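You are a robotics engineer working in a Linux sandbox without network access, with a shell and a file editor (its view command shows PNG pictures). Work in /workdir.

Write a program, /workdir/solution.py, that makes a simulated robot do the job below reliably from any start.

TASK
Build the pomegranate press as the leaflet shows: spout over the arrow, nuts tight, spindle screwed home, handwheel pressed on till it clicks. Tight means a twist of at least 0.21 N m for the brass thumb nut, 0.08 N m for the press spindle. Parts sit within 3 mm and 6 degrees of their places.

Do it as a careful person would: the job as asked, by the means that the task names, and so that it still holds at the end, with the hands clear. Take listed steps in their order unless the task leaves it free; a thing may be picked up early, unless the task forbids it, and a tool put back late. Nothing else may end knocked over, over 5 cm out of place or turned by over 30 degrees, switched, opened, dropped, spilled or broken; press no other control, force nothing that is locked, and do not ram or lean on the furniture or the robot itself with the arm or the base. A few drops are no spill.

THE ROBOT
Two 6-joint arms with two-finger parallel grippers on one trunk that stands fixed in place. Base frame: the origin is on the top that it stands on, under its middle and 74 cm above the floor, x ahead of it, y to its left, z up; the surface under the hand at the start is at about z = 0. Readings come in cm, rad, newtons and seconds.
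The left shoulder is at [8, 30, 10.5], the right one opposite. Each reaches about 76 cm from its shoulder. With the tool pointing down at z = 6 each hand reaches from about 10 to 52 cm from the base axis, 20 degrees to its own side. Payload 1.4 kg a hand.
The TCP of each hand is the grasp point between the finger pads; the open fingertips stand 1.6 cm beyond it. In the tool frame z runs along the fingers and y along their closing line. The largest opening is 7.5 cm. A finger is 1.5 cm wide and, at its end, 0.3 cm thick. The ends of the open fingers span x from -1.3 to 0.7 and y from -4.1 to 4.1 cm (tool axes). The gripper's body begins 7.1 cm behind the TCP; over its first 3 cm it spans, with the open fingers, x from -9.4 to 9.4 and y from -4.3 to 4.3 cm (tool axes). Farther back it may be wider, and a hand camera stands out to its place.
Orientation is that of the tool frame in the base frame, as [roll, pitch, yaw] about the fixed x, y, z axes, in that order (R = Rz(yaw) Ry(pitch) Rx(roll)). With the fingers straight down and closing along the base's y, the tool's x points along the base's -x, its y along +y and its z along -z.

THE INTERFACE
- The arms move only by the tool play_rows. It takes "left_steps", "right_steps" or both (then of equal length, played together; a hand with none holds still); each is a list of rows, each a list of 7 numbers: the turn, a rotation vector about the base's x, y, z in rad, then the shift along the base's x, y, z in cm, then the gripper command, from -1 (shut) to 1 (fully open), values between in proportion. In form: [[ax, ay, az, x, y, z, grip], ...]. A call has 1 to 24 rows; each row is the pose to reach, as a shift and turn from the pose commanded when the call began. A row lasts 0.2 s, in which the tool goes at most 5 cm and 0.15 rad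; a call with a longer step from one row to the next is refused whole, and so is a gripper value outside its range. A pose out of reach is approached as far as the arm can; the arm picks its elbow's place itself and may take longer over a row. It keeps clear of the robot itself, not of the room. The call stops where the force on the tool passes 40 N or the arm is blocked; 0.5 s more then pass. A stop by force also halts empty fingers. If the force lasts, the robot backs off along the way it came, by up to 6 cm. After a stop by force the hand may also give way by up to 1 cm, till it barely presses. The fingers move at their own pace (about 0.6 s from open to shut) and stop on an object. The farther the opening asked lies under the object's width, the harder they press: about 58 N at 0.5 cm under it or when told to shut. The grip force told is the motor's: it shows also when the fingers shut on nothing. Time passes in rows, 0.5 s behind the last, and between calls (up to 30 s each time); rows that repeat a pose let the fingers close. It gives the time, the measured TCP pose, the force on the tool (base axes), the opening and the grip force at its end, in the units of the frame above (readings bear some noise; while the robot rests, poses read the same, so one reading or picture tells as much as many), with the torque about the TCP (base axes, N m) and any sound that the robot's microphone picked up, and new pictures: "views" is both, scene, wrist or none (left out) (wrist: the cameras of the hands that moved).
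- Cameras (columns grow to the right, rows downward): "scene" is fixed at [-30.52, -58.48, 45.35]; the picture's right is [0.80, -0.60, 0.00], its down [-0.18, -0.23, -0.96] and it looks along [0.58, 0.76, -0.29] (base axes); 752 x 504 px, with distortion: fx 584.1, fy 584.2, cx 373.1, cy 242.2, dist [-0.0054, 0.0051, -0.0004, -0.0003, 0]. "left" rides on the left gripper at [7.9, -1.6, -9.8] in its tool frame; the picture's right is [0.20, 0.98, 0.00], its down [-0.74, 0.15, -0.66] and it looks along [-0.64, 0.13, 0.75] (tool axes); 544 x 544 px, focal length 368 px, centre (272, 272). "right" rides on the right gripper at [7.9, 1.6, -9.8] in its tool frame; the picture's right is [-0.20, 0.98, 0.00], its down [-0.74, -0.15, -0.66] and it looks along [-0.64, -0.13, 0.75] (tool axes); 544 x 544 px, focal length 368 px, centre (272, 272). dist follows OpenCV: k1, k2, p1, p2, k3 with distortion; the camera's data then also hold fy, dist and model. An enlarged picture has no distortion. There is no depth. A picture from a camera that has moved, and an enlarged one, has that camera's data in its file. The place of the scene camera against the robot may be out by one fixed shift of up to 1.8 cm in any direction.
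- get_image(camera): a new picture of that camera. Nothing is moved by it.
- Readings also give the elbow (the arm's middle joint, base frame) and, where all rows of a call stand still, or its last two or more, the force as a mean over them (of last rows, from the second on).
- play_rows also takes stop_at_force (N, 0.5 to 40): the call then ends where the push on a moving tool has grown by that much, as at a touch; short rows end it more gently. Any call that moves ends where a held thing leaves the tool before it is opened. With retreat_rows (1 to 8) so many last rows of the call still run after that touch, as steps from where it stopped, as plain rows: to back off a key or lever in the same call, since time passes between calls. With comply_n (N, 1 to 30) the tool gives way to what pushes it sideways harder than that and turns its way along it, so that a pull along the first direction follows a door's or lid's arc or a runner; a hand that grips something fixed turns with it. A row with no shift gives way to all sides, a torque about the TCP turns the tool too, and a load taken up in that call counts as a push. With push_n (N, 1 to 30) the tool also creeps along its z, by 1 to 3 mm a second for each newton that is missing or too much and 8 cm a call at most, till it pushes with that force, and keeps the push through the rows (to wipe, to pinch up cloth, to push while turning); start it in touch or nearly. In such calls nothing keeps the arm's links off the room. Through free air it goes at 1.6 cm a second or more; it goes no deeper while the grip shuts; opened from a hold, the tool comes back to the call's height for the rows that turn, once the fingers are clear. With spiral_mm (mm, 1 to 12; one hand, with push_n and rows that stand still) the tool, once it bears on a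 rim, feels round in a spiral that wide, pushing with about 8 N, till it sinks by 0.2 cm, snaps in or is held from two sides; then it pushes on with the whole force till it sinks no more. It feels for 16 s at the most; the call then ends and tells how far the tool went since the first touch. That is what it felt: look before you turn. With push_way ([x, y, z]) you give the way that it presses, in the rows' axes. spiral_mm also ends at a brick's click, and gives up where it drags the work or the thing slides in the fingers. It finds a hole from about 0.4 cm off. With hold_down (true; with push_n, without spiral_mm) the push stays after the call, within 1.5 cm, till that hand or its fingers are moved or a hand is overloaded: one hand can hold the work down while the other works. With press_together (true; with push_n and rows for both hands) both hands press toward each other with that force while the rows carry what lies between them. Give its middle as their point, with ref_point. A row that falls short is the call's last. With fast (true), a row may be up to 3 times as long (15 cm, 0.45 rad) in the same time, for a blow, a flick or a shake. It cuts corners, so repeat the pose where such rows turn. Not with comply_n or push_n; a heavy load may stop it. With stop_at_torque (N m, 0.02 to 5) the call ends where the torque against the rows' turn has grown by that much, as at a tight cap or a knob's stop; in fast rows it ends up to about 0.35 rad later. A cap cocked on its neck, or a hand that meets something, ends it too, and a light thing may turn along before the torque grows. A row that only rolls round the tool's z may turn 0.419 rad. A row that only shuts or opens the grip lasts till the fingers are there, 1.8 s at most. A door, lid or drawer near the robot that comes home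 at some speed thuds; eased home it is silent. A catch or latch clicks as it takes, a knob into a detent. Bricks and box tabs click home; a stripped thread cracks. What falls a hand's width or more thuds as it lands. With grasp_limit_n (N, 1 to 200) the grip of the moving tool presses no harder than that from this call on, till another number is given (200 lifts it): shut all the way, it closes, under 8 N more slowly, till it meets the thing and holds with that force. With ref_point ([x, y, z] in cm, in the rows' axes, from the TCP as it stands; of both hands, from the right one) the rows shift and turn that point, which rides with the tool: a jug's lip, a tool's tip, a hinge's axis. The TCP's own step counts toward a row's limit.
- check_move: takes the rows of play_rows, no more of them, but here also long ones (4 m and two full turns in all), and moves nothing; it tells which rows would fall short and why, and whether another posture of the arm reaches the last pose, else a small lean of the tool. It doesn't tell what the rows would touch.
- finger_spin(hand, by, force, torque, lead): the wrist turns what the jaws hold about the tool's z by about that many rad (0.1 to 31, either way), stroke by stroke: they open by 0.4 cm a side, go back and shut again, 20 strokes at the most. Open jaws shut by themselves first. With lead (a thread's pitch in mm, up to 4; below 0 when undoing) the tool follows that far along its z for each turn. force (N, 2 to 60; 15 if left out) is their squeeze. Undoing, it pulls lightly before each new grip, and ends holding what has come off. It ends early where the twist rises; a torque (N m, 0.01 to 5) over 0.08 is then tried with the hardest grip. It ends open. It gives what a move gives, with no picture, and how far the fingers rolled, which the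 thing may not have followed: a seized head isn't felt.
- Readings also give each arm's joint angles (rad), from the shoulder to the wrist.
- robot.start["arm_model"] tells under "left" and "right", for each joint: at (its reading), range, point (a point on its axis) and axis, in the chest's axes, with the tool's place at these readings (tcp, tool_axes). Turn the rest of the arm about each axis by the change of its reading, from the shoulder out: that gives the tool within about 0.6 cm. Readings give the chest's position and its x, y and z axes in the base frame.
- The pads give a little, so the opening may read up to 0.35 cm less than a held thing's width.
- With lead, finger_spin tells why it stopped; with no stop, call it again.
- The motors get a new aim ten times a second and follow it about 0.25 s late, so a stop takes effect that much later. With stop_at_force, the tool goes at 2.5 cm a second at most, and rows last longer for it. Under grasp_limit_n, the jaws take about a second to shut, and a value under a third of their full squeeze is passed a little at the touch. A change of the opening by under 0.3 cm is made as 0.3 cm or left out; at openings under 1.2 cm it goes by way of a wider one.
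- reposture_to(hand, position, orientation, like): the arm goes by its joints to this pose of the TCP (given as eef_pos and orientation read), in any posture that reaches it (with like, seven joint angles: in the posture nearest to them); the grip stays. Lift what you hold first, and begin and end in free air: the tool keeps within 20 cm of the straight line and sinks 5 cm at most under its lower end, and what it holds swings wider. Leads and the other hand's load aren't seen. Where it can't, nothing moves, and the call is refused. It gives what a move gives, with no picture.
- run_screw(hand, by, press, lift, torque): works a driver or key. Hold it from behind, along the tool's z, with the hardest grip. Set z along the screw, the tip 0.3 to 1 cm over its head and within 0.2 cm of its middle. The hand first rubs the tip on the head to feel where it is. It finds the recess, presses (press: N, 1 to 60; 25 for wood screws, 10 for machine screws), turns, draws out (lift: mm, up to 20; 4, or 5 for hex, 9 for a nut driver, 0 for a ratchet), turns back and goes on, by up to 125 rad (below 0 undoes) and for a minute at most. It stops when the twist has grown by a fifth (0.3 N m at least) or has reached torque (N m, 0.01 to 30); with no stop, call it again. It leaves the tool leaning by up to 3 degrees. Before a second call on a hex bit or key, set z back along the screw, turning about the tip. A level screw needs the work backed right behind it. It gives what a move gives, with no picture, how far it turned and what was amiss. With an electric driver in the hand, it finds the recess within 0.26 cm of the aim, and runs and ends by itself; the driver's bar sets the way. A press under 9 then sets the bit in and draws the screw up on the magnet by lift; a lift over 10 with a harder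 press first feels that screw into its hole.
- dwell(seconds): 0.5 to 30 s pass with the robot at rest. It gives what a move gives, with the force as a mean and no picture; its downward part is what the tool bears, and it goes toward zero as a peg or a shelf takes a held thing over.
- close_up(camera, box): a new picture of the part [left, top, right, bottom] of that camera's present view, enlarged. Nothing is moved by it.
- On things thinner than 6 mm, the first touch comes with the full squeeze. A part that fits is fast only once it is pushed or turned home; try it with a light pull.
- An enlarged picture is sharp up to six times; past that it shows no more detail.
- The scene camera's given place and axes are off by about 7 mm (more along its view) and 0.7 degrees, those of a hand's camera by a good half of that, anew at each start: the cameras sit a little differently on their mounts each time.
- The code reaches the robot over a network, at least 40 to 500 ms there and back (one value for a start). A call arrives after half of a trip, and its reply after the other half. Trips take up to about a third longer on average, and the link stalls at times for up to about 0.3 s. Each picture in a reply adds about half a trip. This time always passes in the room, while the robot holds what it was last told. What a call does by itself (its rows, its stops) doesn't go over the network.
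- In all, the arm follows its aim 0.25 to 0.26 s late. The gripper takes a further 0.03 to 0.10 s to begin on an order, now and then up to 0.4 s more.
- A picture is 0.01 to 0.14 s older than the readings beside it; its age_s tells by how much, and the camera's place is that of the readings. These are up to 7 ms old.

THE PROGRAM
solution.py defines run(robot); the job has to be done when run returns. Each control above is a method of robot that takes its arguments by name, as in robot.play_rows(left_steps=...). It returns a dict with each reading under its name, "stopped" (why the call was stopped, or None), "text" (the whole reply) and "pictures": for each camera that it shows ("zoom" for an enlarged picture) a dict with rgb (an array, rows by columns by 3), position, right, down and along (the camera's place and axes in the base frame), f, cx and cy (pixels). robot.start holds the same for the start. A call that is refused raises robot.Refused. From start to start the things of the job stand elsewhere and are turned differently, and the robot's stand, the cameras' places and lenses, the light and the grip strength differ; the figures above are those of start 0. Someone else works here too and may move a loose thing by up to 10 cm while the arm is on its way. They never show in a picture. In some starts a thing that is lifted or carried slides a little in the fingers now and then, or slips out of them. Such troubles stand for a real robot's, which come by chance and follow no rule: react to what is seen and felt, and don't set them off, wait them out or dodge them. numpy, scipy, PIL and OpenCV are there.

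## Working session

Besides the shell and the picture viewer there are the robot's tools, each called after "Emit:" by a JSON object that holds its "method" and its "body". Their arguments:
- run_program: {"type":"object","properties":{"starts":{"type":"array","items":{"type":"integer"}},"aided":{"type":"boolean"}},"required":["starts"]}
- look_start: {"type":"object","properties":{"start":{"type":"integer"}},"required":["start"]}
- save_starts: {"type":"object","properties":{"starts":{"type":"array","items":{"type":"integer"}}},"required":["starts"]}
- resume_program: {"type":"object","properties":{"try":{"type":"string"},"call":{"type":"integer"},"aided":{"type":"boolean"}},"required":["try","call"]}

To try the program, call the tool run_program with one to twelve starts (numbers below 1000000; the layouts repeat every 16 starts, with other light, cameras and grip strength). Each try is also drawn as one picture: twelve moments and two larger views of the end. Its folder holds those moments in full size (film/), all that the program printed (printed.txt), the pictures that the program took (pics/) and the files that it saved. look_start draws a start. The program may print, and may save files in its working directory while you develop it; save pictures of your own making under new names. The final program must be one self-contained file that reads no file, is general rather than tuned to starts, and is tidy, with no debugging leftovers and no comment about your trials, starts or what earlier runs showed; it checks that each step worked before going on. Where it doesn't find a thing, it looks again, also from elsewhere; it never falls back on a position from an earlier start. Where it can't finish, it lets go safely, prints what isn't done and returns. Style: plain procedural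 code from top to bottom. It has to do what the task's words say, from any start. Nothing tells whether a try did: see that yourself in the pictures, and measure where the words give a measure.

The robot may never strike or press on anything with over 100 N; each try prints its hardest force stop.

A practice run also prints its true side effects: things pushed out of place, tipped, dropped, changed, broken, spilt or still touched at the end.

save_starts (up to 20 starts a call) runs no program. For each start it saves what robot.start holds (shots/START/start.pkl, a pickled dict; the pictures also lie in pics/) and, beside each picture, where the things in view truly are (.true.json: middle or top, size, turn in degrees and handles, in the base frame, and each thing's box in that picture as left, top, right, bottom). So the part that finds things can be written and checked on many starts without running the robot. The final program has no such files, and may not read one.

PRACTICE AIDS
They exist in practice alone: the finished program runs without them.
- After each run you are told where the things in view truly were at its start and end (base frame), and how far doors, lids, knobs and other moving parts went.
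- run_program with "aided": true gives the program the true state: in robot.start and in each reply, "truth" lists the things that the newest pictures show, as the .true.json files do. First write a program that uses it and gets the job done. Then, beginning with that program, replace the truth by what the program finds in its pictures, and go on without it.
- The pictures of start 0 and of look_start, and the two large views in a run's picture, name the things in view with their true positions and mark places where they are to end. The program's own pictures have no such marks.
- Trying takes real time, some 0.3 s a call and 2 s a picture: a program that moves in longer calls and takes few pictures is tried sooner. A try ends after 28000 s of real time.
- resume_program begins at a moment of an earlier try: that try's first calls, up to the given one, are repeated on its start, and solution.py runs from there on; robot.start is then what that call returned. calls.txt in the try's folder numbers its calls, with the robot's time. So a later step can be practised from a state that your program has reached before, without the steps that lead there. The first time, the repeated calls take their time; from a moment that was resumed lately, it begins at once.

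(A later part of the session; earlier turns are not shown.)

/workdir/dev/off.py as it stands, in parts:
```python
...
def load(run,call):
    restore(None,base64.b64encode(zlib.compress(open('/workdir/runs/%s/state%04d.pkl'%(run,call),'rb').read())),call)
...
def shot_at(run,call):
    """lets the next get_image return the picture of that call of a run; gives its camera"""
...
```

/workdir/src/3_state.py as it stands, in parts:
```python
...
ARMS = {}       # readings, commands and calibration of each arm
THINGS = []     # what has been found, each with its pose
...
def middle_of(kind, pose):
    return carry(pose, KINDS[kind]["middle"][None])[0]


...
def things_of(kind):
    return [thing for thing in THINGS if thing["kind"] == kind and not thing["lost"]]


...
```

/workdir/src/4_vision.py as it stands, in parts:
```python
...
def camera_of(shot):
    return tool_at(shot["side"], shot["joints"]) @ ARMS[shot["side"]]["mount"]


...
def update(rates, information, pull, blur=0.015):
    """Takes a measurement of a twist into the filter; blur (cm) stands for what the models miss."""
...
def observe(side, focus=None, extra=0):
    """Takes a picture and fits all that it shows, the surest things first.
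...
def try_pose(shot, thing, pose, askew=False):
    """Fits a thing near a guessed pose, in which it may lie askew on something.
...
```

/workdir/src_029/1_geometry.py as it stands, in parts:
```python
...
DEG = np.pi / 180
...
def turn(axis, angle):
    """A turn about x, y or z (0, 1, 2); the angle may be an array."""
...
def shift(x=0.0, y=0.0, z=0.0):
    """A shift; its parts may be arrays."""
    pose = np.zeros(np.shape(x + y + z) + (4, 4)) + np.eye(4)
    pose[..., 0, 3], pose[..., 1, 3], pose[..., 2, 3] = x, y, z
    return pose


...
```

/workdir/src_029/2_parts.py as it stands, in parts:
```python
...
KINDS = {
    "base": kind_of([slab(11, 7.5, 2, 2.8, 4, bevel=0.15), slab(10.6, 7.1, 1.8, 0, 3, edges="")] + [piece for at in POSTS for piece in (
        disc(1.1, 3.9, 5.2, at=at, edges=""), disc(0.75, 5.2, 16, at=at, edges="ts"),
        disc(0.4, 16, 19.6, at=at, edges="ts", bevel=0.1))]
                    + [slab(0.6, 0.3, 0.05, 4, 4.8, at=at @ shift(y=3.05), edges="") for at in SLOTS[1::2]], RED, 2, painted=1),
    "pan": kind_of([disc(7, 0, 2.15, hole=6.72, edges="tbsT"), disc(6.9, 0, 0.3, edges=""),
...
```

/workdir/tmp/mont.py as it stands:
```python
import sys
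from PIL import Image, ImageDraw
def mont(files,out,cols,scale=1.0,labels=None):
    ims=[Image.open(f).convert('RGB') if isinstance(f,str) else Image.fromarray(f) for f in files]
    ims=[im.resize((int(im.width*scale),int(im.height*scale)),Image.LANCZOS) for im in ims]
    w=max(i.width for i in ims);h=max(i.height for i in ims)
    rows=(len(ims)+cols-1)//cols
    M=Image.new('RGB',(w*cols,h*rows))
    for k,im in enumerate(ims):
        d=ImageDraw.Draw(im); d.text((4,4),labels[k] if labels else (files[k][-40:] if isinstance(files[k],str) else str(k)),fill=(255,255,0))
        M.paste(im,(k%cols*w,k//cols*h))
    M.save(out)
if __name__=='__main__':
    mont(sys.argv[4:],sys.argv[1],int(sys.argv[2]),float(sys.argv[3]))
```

```bash
cd /workdir && tmp/N 030_start103 715 1125 175 | grep -vE "guard|line up" | head -90
```

```text
728: before grip [ 0.    0.    0.    0.06 -0.03 -0.02]
731: in hand [-0.   -0.01  0.   -0.01 -0.   -0.07] 2.54
733: STOP play_rows stopped in row 5 (left hand): the held thing left the tool; the commanded pose is now the measured one
733: TROUBLE the arm was stopped on its way T[30.0, 37.2, 18.9] y73.0 t0 
738: press 1 [29.35 27.66  0.07] -91.41
740: press 2 [29.35 27.89  0.07] -91.31
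743: fingers right 0.99 0.34
743: detect nut 0.82 False [57.36 -6.56 -0.01]
745: fingers right 0.98 0.37
749: detect nut 0.61 False [57.32 -6.61  0.04]
751: detect nut 0.77 True [57.17 -6.58 -1.11]
751: TROUBLE the hand cannot get at the nut T[30.0, 37.2, 18.9] y73.0 t0 
753: press 1 [29.26 28.26  0.07] -90.97
755: press 2 [29.26 28.25  0.07] -90.91
757: detect nut 0.70 False [57.3  -6.68  0.05]
766: detect nut 0.55 False [57.27 -6.73 -0.18]
768: detect nut 0.66 False [57.27 -6.74 -0.18]
770: plan nut 1 9.37 5.74 grasp [ 0.   -0.87  0.   -0.74  0.    1.87] False
774: TROUBLE the nut is not where it was T[30.0, 37.2, 18.9] y73.0 t0 
777: press 1 [29.27 28.24  0.07] -90.95
779: press 2 [29.27 28.2   0.07] -90.96
783: plan nut 1 9.12 6.09 grasp [0.   0.52 0.   0.38 0.   2.17] [34.84  2.11  0.  ]
801: before grip [ 0.   -0.    0.   -0.03 -0.05 -0.05]
804: in hand [-0.   -0.   -0.    0.02  0.04  0.12] 2.86
820: sink 0.20 [ 0.57 -0.06  0.  ] [-0.09  0.13  0.07] T[30.0, 37.2, 18.9] y73.0 t0 F[-0.5, -0.4, 0.7] M[0.02, 0.03, 0.0] w2.86
823: plan nut 0 2.21 1.11 grasp [0.   0.52 0.   0.15 0.   1.95] False
835: before grip [ 0.   -0.01  0.   -0.04 -0.01 -0.02]
838: in hand [-0.   -0.03 -0.   -0.16  0.01 -0.18] 2.53
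852: sink 0.10 [-1.24  1.49  0.  ] [-0.14  0.    1.02] T[30.0, 37.2, 18.9] y73.0 t0 F[0.0, 3.4, 7.0] M[0.16, 0.11, 0.0] w2.53
853: STOP play_rows stopped in row 2 (left hand): it sank and bears again, or is held from two sides; the commanded pose is now the measured one
853: SAYS the left tool went since the first touch [-0.72, 1.26, -0.53]
854: spiral [-2.68  4.74 -0.  ] [1.18 0.28 0.77] T[30.0, 37.2, 18.9] y73.0 t0 F[-0.7, 0.7, -1.8] M[-0.01, -0.02, -0.02] w2.53
860: sink 0.10 [-1.96  1.28 -0.  ] [-0.22 -0.07  0.98] T[30.0, 37.2, 18.9] y73.0 t0 F[-0.2, 4.4, 6.8] M[0.12, 0.04, -0.02] w2.53
861: STOP play_rows stopped in row 2 (left hand): it sank and bears again, or is held from two sides; the commanded pose is now the measured one
861: SAYS the left tool went since the first touch [-0.58, 1.3, -0.54]
862: spiral [-2.71  3.53  0.  ] [1.13 0.1  0.74] T[30.0, 37.2, 18.9] y73.0 t0 F[1.4, 0.0, 0.6] M[0.01, 0.0, -0.04] w2.53
872: sink 0.10 [-1.98  1.98 -0.  ] [-0.33 -0.01  1.1 ] T[30.0, 37.2, 18.9] y73.0 t0 F[1.0, 2.5, 7.0] M[0.09, 0.14, -0.02] w2.53
873: STOP play_rows stopped in row 2 (left hand): it sank and bears again, or is held from two sides; the commanded pose is now the measured one
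873: SAYS the left tool went since the first touch [-0.02, -0.54, -0.99]
874: spiral [-2.08  3.47 -0.  ] [-0.82  0.07  0.41] T[30.0, 37.2, 18.9] y73.0 t0 F[2.7, 0.8, 0.6] M[-0.04, 0.03, 0.0] w2.53
886: sink 0.10 [-2.05  0.86 -0.  ] [-0.13  0.03  1.01] T[30.0, 37.2, 18.9] y73.0 t0 F[0.5, 2.2, 7.9] M[0.15, 0.09, 0.0] w2.53
887: STOP play_rows stopped in row 2 (left hand): it sank and bears again, or is held from two sides; the commanded pose is now the measured one
887: SAYS the left tool went since the first touch [-0.65, 1.33, -0.49]
888: spiral [-2.53  3.81  0.  ] [1.36 0.24 0.8 ] T[30.0, 37.2, 18.9] y73.0 t0 F[1.4, -0.2, 0.6] M[-0.02, -0.01, 0.01] w2.53
888: TROUBLE the nut does not go into its place T[30.0, 37.2, 18.9] y73.0 t0 
898: sink 0.20 [-0.43  1.71  0.  ] [-0.36 -0.15  0.46] T[30.0, 37.2, 18.9] y73.0 t0 F[0.3, 0.8, 4.9] M[0.15, 0.01, 0.01] w2.53
904: press 1 [29.07 28.02  0.08] -91.04
908: press 2 [29.11 28.03  0.08] -90.97
908: plan nut 0 1.63 0.55 grasp [0.   0.7  0.   0.26 0.   1.92] False
909: SAYS left hand would fall short row 10, 11, 12, 13, 14, 15, 16, 17 (row 10: the arm would meet the other arm; short by 4.9 cm and 0.349 rad; another posture of the arm re
909: plan nut 0 1.65 0.55 grasp [0.   0.52 0.   0.15 0.   1.95] False
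910: SAYS left hand would fall short row 12, 13, 14, 15, 16, 17 (row 12: the arm would meet the other arm; short by 3.3 cm and 0.105 rad; no clear posture reaches the last pos
910: plan nut 0 1.78 0.55 grasp [0.   0.52 0.   0.15 0.   1.95] False
911: SAYS left hand would fall short row 11, 12, 13, 14, 15, 16, 17 (row 11: the arm would meet the other arm; short by 0.8 cm and 0.017 rad; no clear posture reaches the last
911: plan nut 0 1.86 0.55 grasp [ 0.   -0.35  0.   -0.36  0.    1.86] False
912: SAYS left hand would fall short row 11, 12, 13, 14, 15, 16, 17 (row 11: the arm would meet the other arm; short by 3.0 cm and 0.157 rad; another posture of the arm reache
912: plan nut 0 1.86 0.55 grasp [ 0.   -0.35  0.   -0.36  0.    1.86] False
913: SAYS left hand would fall short row 11, 12, 13, 14, 15, 16, 17 (row 11: the arm would meet the other arm; short by 4.6 cm and 0.087 rad; another posture of the arm reache
913: plan nut 0 1.87 0.55 grasp [ 0.   -0.35  0.   -0.36  0.    1.86] False
914: SAYS left hand would fall short row 11, 12, 13, 14, 15, 16, 17 (row 11: the arm would meet the other arm; short by 3.7 cm and 0.122 rad; another posture of the arm reache
914: plan nut 0 1.95 0.65 grasp [0.   0.52 0.   0.15 0.   1.95] False
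915: SAYS left hand would fall short row 11, 12, 13, 14, 15, 16, 17 (row 11: the arm would meet the other arm; short by 3.6 cm and 0.122 rad; another posture of the arm reache
915: plan nut 0 1.97 0.66 grasp [0.   0.52 0.   0.15 0.   1.95] False
916: SAYS left hand would fall short row 10, 11, 12, 13, 14, 15, 16, 17 (row 10: the arm would meet the other arm; short by 1.1 cm and 0.052 rad; another posture of the arm re
916: plan nut 0 2.26 0.66 grasp [ 0.   -0.35  0.   -0.36  0.    1.86] False
917: SAYS left hand would fall short row 11, 12, 13, 14, 15, 16, 17 (row 11: the arm would meet the other arm; short by 3.0 cm and 0.209 rad; another posture of the arm reache
917: plan nut 0 2.98 0.71 grasp [ 0.   -0.35  0.   -0.36  0.    1.86] False
918: SAYS left hand would fall short row 11, 12, 13, 14, 15, 16, 17 (row 11: the arm would meet the other arm; short by 3.2 cm and 0.14 rad; another posture of the arm reaches
918: plan nut 0 2.98 0.71 grasp [ 0.   -0.35  0.   -0.36  0.    1.86] False
919: SAYS left hand would fall short row 11, 12, 13, 14, 15, 16, 17 (row 11: the arm would meet the other arm; short by 4.2 cm and 0.105 rad; another posture of the arm reache
919: plan nut 1 3.57 0.71 grasp [ 0.   -0.    0.   -0.17  0.    1.95] [38.66  1.86  0.  ]
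922: TROUBLE the nut is not where it was T[30.0, 37.2, 18.9] y73.0 t0 
925: press 1 [29.21 28.2   0.08] -90.81
927: press 2 [29.19 28.17  0.08] -90.84
929: plan nut 0 2.71 0.74 grasp [0.   0.7  0.   0.26 0.   1.92] False
949: before grip [ 0.   -0.01  0.01 -0.17  0.11  0.22]
952: in hand [-0.   -0.01  0.   -0.17 -0.    0.22] 2.53
954: SAYS the left forearm leant on something, up to 9 N 
965: sink 0.10 [-0.93  1.6   0.  ] [-0.16  0.09  0.81] T[30.0, 37.2, 18.9] y73.0 t0 F[1.1, 4.1, 6.3] M[0.16, 0.14, -0.03] w2.53
966: SAYS the left tool went since the first touch [-0.64, 1.11, -0.36]
967: spiral [-2.33  5.28  0.  ] [0.94 0.35 0.76] T[30.0, 37.2, 18.9] y73.0 t0 F[0.0, 2.3, -0.5] M[-0.02, -0.01, -0.05] w2.53
977: sink 0.10 [-1.54  0.92  0.  ] [-0.03  0.03  0.71] T[30.0, 37.2, 18.9] y73.0 t0 F[0.9, 2.3, 4.9] M[0.19, 0.14, 0.01] w2.53
978: SAYS the left tool went since the first touch [-0.63, 1.13, -0.41]
979: spiral [-3.77  6.67 -0.  ] [1.11 0.2  0.65] T[30.0, 37.2, 18.9] y73.0 t0 F[-0.2, -0.9, -1.6] M[-0.01, -0.05, -0.05] w2.53
988: sink 0.10 [-0.48  0.82  0.  ] [-0.08  0.06  0.54] T[30.0, 37.2, 18.9] y73.0 t0 F[0.7, 4.8, 4.8] M[0.18, 0.11, -0.03] w2.53
989: SAYS the left tool went since the first touch [0.52, 0.28, -0.26]
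990: spiral [-4.27  8.39 -0.  ] [-0.16 -0.71  0.58] T[30.0, 37.2, 18.9] y74.0 t0 F[-0.3, -1.7, -1.9] M[-0.03, -0.04, 0.01] w2.53
1002: sink 0.10 [-0.17  0.35  0.  ] [-0.09  0.15  0.42] T[30.0, 37.2, 18.9] y74.0 t0 F[1.4, 3.4, 4.9] M[0.17, 0.13, 0.02] w2.53
1003: SAYS the left tool went since the first touch [-0.82, 1.17, -0.43]
1004: spiral [-1.81  6.22  0.  ] [1.02 0.56 0.3 ] T[30.0, 37.2, 18.9] y74.0 t0 F[0.3, 1.8, -2.3] M[0.02, -0.08, -0.01] w2.53
```

```bash
cd /workdir && tmp/N 030_start103 700 731 175 | grep -E "plan"; ls runs/030_start103/v07[2-9]*.jpg runs/030_start103/v08[0-5]*.jpg | xargs -n1 basename | tr '\n' ' '; python tmp/mont.py tmp/m.jpg 4 0.5 $(for n in 0728 0743 0757 0801 0804 0823 0835 0838; do ls runs/030_start103/v$n.jpg; done)
```

```text
713: plan nut 0 3.93 1.20 grasp [ 0.   -0.7   0.   -0.52  0.    1.7 ] False
v0721.jpg v0727.jpg v0731.jpg v0738.jpg v0740.jpg v0743.jpg v0745.jpg v0747.jpg v0749.jpg v0751.jpg v0753.jpg v0755.jpg v0757.jpg v0759.jpg v0762.jpg v0764.jpg v0766.jpg v0768.jpg v0770.jpg v0774.jpg v0777.jpg v0779.jpg v0781.jpg v0783.jpg v0786.jpg v0791.jpg v0799.jpg v0804.jpg v0807.jpg v0809.jpg v0814.jpg v0819.jpg v0823.jpg v0828.jpg v0830.jpg v0833.jpg v0838.jpg v0841.jpg v0845.jpg v0848.jpg v0851.jpg v0857.jpg v0859.jpg ls: cannot access 'runs/030_start103/v0728.jpg': No such file or directory
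ls: cannot access 'runs/030_start103/v0801.jpg': No such file or directory
ls: cannot access 'runs/030_start103/v0835.jpg': No such file or directory
```

View /workdir/tmp/m.jpg

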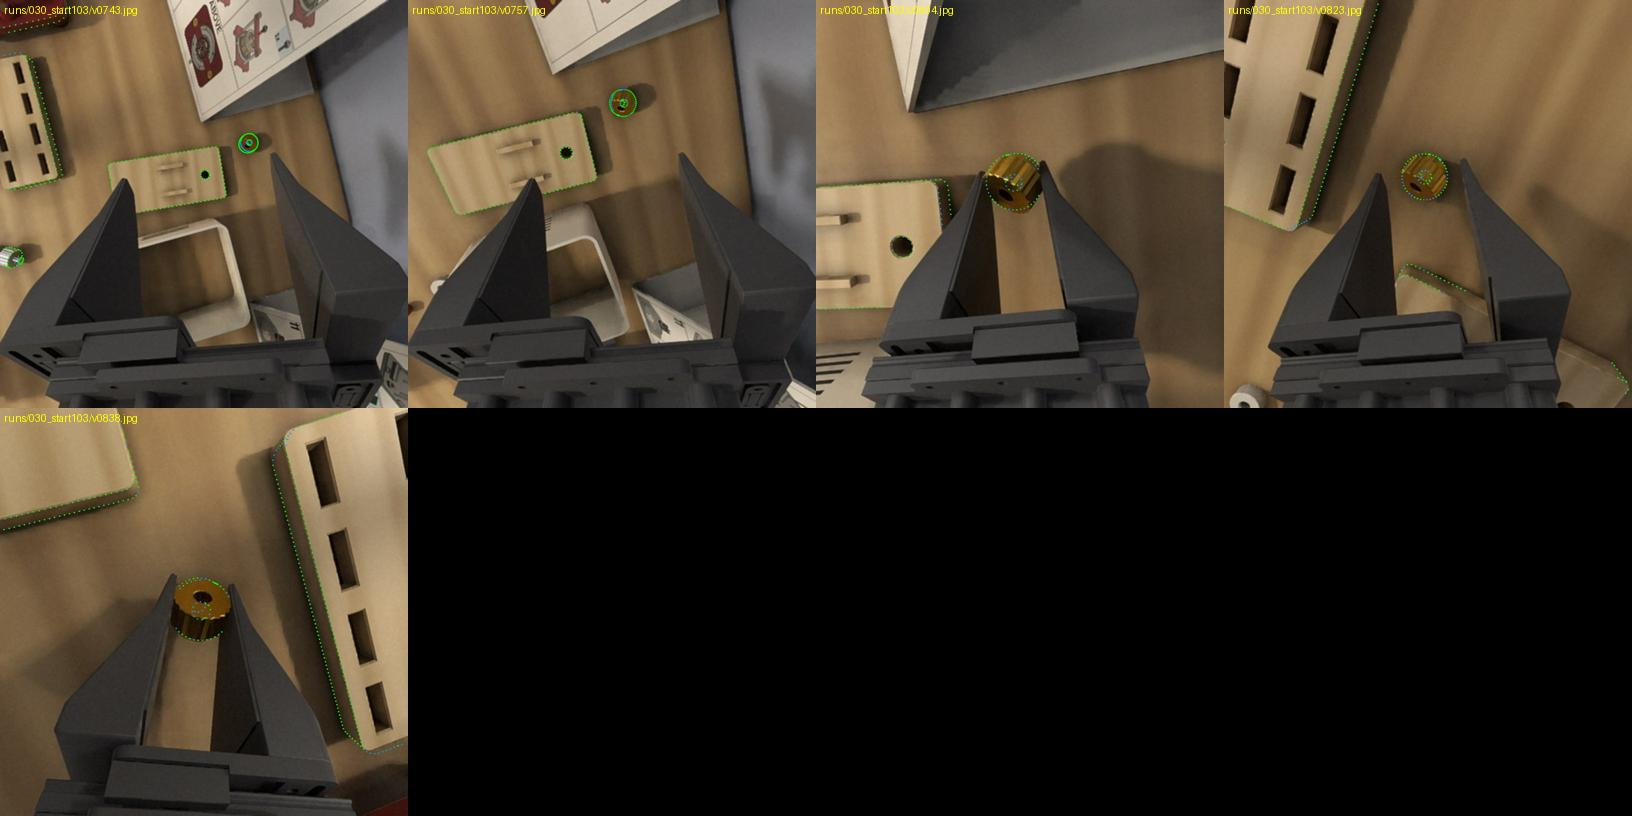

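```bash
cd /workdir && grep -E "^(7[0-9][0-9]|8[0-5][0-9]): fits" runs/030_start103/notes.txt | awk '{print $1 $NF}' | grep nut | tr '\n' ' '; echo; for s in 69 98 108; do awk '/plan nut/{p=1} /turning/{p=0} p&&/: fits/{print $NF}' runs/030_start$s/notes.txt | grep nut | cut -d: -f2 | cut -d/ -f1 | tr '\n' ' '; echo; done; ls runs/030_start103/state0[7-9]*; cat > tmp/n1.py <<'E'
exec(open('/workdir/dev/off.py').read())
run='030_start103'
for st,calls,near in ((733,(743,),(57.3,-6.6)),(751,(757,759,766),(57.3,-6.6)),(774,(781,783,786,799),(57.3,-6.6))):
  for c in calls:
    load(run,st); nut=[t for t in things_of('nut')+[t for t in THINGS if t['kind']=='nut'] if not t['placed']][0]; nut.update(hand=None,lost=True); ARMS['left']['load']=None
    k=shot_at(run,c); shot=observe(k); res=[]; t0=time.time()
    for i,rest in enumerate(KINDS['nut']['rests']):
        for yaw in np.arange(0,360,30) if i==1 else (0,):
            p=shift(*near)@turn(2,yaw*DEG)@shift(*-middle_of('nut',rest)[:2])@rest
            tr=try_pose(shot,nut,p); res.append((round(tr[0],2),i,yaw))
    print(c,'dist %.0f'%norm(camera_of(shot)[:3,3]-[*near,1]),'up',res[0][0],'down',res[-1][0],'lying',[r[0] for r in res[1:-1]],'%.1fs'%(time.time()-t0))
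E
OMP_NUM_THREADS=1 python tmp/n1.py | sed 's/np.float64//g; s/[()]//g'
```

```text
700:nut:0.97/72/0.2 706:nut:0.98/72/0.3 711:nut:0.97/79/1.1 713:nut:0.97/75/1.1 717:nut:0.96/87/1.0 721:nut:0.92/87/1.9 727:nut:0.94/80/1.7 731:nut:0.95/61/1.5 743:nut:0.85/75/0.6 745:!nut:0.54/72/1.6 747:!nut:0.52/82/3.4 751:nut:0.84/72/1.4 757:nut:0.72/74/0.7 759:nut:0.57/72/0.9 762:!nut:0.49/72/1.3 764:!nut:0.44/72/2.6 768:nut:0.69/72/0.6 770:nut:0.69/72/2.5 774:!nut:0.49/88/3.3 781:!nut:0.46/76/1.9 783:nut:0.55/72/0.9 786:nut:0.62/72/3.4 791:!nut:0.52/72/1.5 799:!nut:0.48/73/2.1 804:nut:0.61/59/2.9 807:nut:0.67/58/0.9 809:nut:0.68/58/1.0 814:nut:0.61/59/0.8 819:nut:0.67/59/0.9 823:nut:0.62/72/1.5 828:nut:0.65/70/1.8 830:nut:0.60/73/0.7 833:!nut:0.46/73/0.9 838:nut:0.57/50/2.8 841:!nut:0.51/47/0.7 845:!nut:0.53/47/0.6 848:!nut:0.53/47/0.8 851:nut:0.62/46/0.9 857:nut:0.70/46/1.2 859:nut:0.66/46/1.0 
0.99 0.92 0.88 0.84 0.74 0.76 0.92 0.87 1.00 0.98 0.99 0.98 0.94 0.91 0.94 0.89 0.93 
0.95 0.92 0.64 0.75 0.77 0.82 0.85 1.00 0.95 0.96 0.84 0.76 0.84 0.88 0.83 0.83 1.00 
0.87 0.93 0.94 0.89 0.86 0.91 0.82 0.85 0.90 0.97 0.96 0.87 0.98 0.91 0.93 0.94 0.91 
runs/030_start103/state0713.pkl
runs/030_start103/state0733.pkl
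runs/030_start103/state0751.pkl
runs/030_start103/state0774.pkl
runs/030_start103/state0888.pkl
runs/030_start103/state0922.pkl
743 dist 45 up 0.82 down 0.64 lying [0.54, 0.49, 0.55, 0.54, 0.5, 0.52, 0.56, 0.54, 0.43, 0.57, 0.49, 0.51] 0.2s
757 dist 33 up 0.72 down 0.53 lying [0.59, 0.6, 0.48, 0.43, 0.33, 0.62, 0.51, 0.56, 0.52, 0.53, 0.63, 0.4] 0.3s
759 dist 23 up 0.54 down 0.5 lying [0.38, 0.47, 0.47, 0.45, 0.4, 0.49, 0.34, 0.49, 0.59, 0.38, 0.41, 0.48] 0.4s
766 dist 29 up 0.56 down 0.5 lying [0.4, 0.49, 0.37, 0.54, 0.47, 0.45, 0.47, 0.51, 0.48, 0.43, 0.39, 0.39] 0.3s
781 dist 22 up 0.42 down 0.31 lying [0.56, 0.44, 0.38, 0.41, 0.39, 0.46, 0.32, 0.49, 0.6, 0.49, 0.44, 0.49] 0.4s
783 dist 23 up 0.43 down 0.42 lying [0.38, 0.37, 0.35, 0.37, 0.44, 0.39, 0.42, 0.33, 0.35, 0.37, 0.47, 0.4] 0.4s
786 dist 17 up 0.54 down 0.56 lying [0.32, 0.4, 0.46, 0.37, 0.41, 0.47, 0.38, 0.46, 0.43, 0.44, 0.44, 0.43] 0.3s
799 dist 14 up 0.53 down 0.43 lying [0.4, 0.6, 0.39, 0.41, 0.44, 0.5, 0.39, 0.51, 0.36, 0.49, 0.42, 0.48] 0.4s
```

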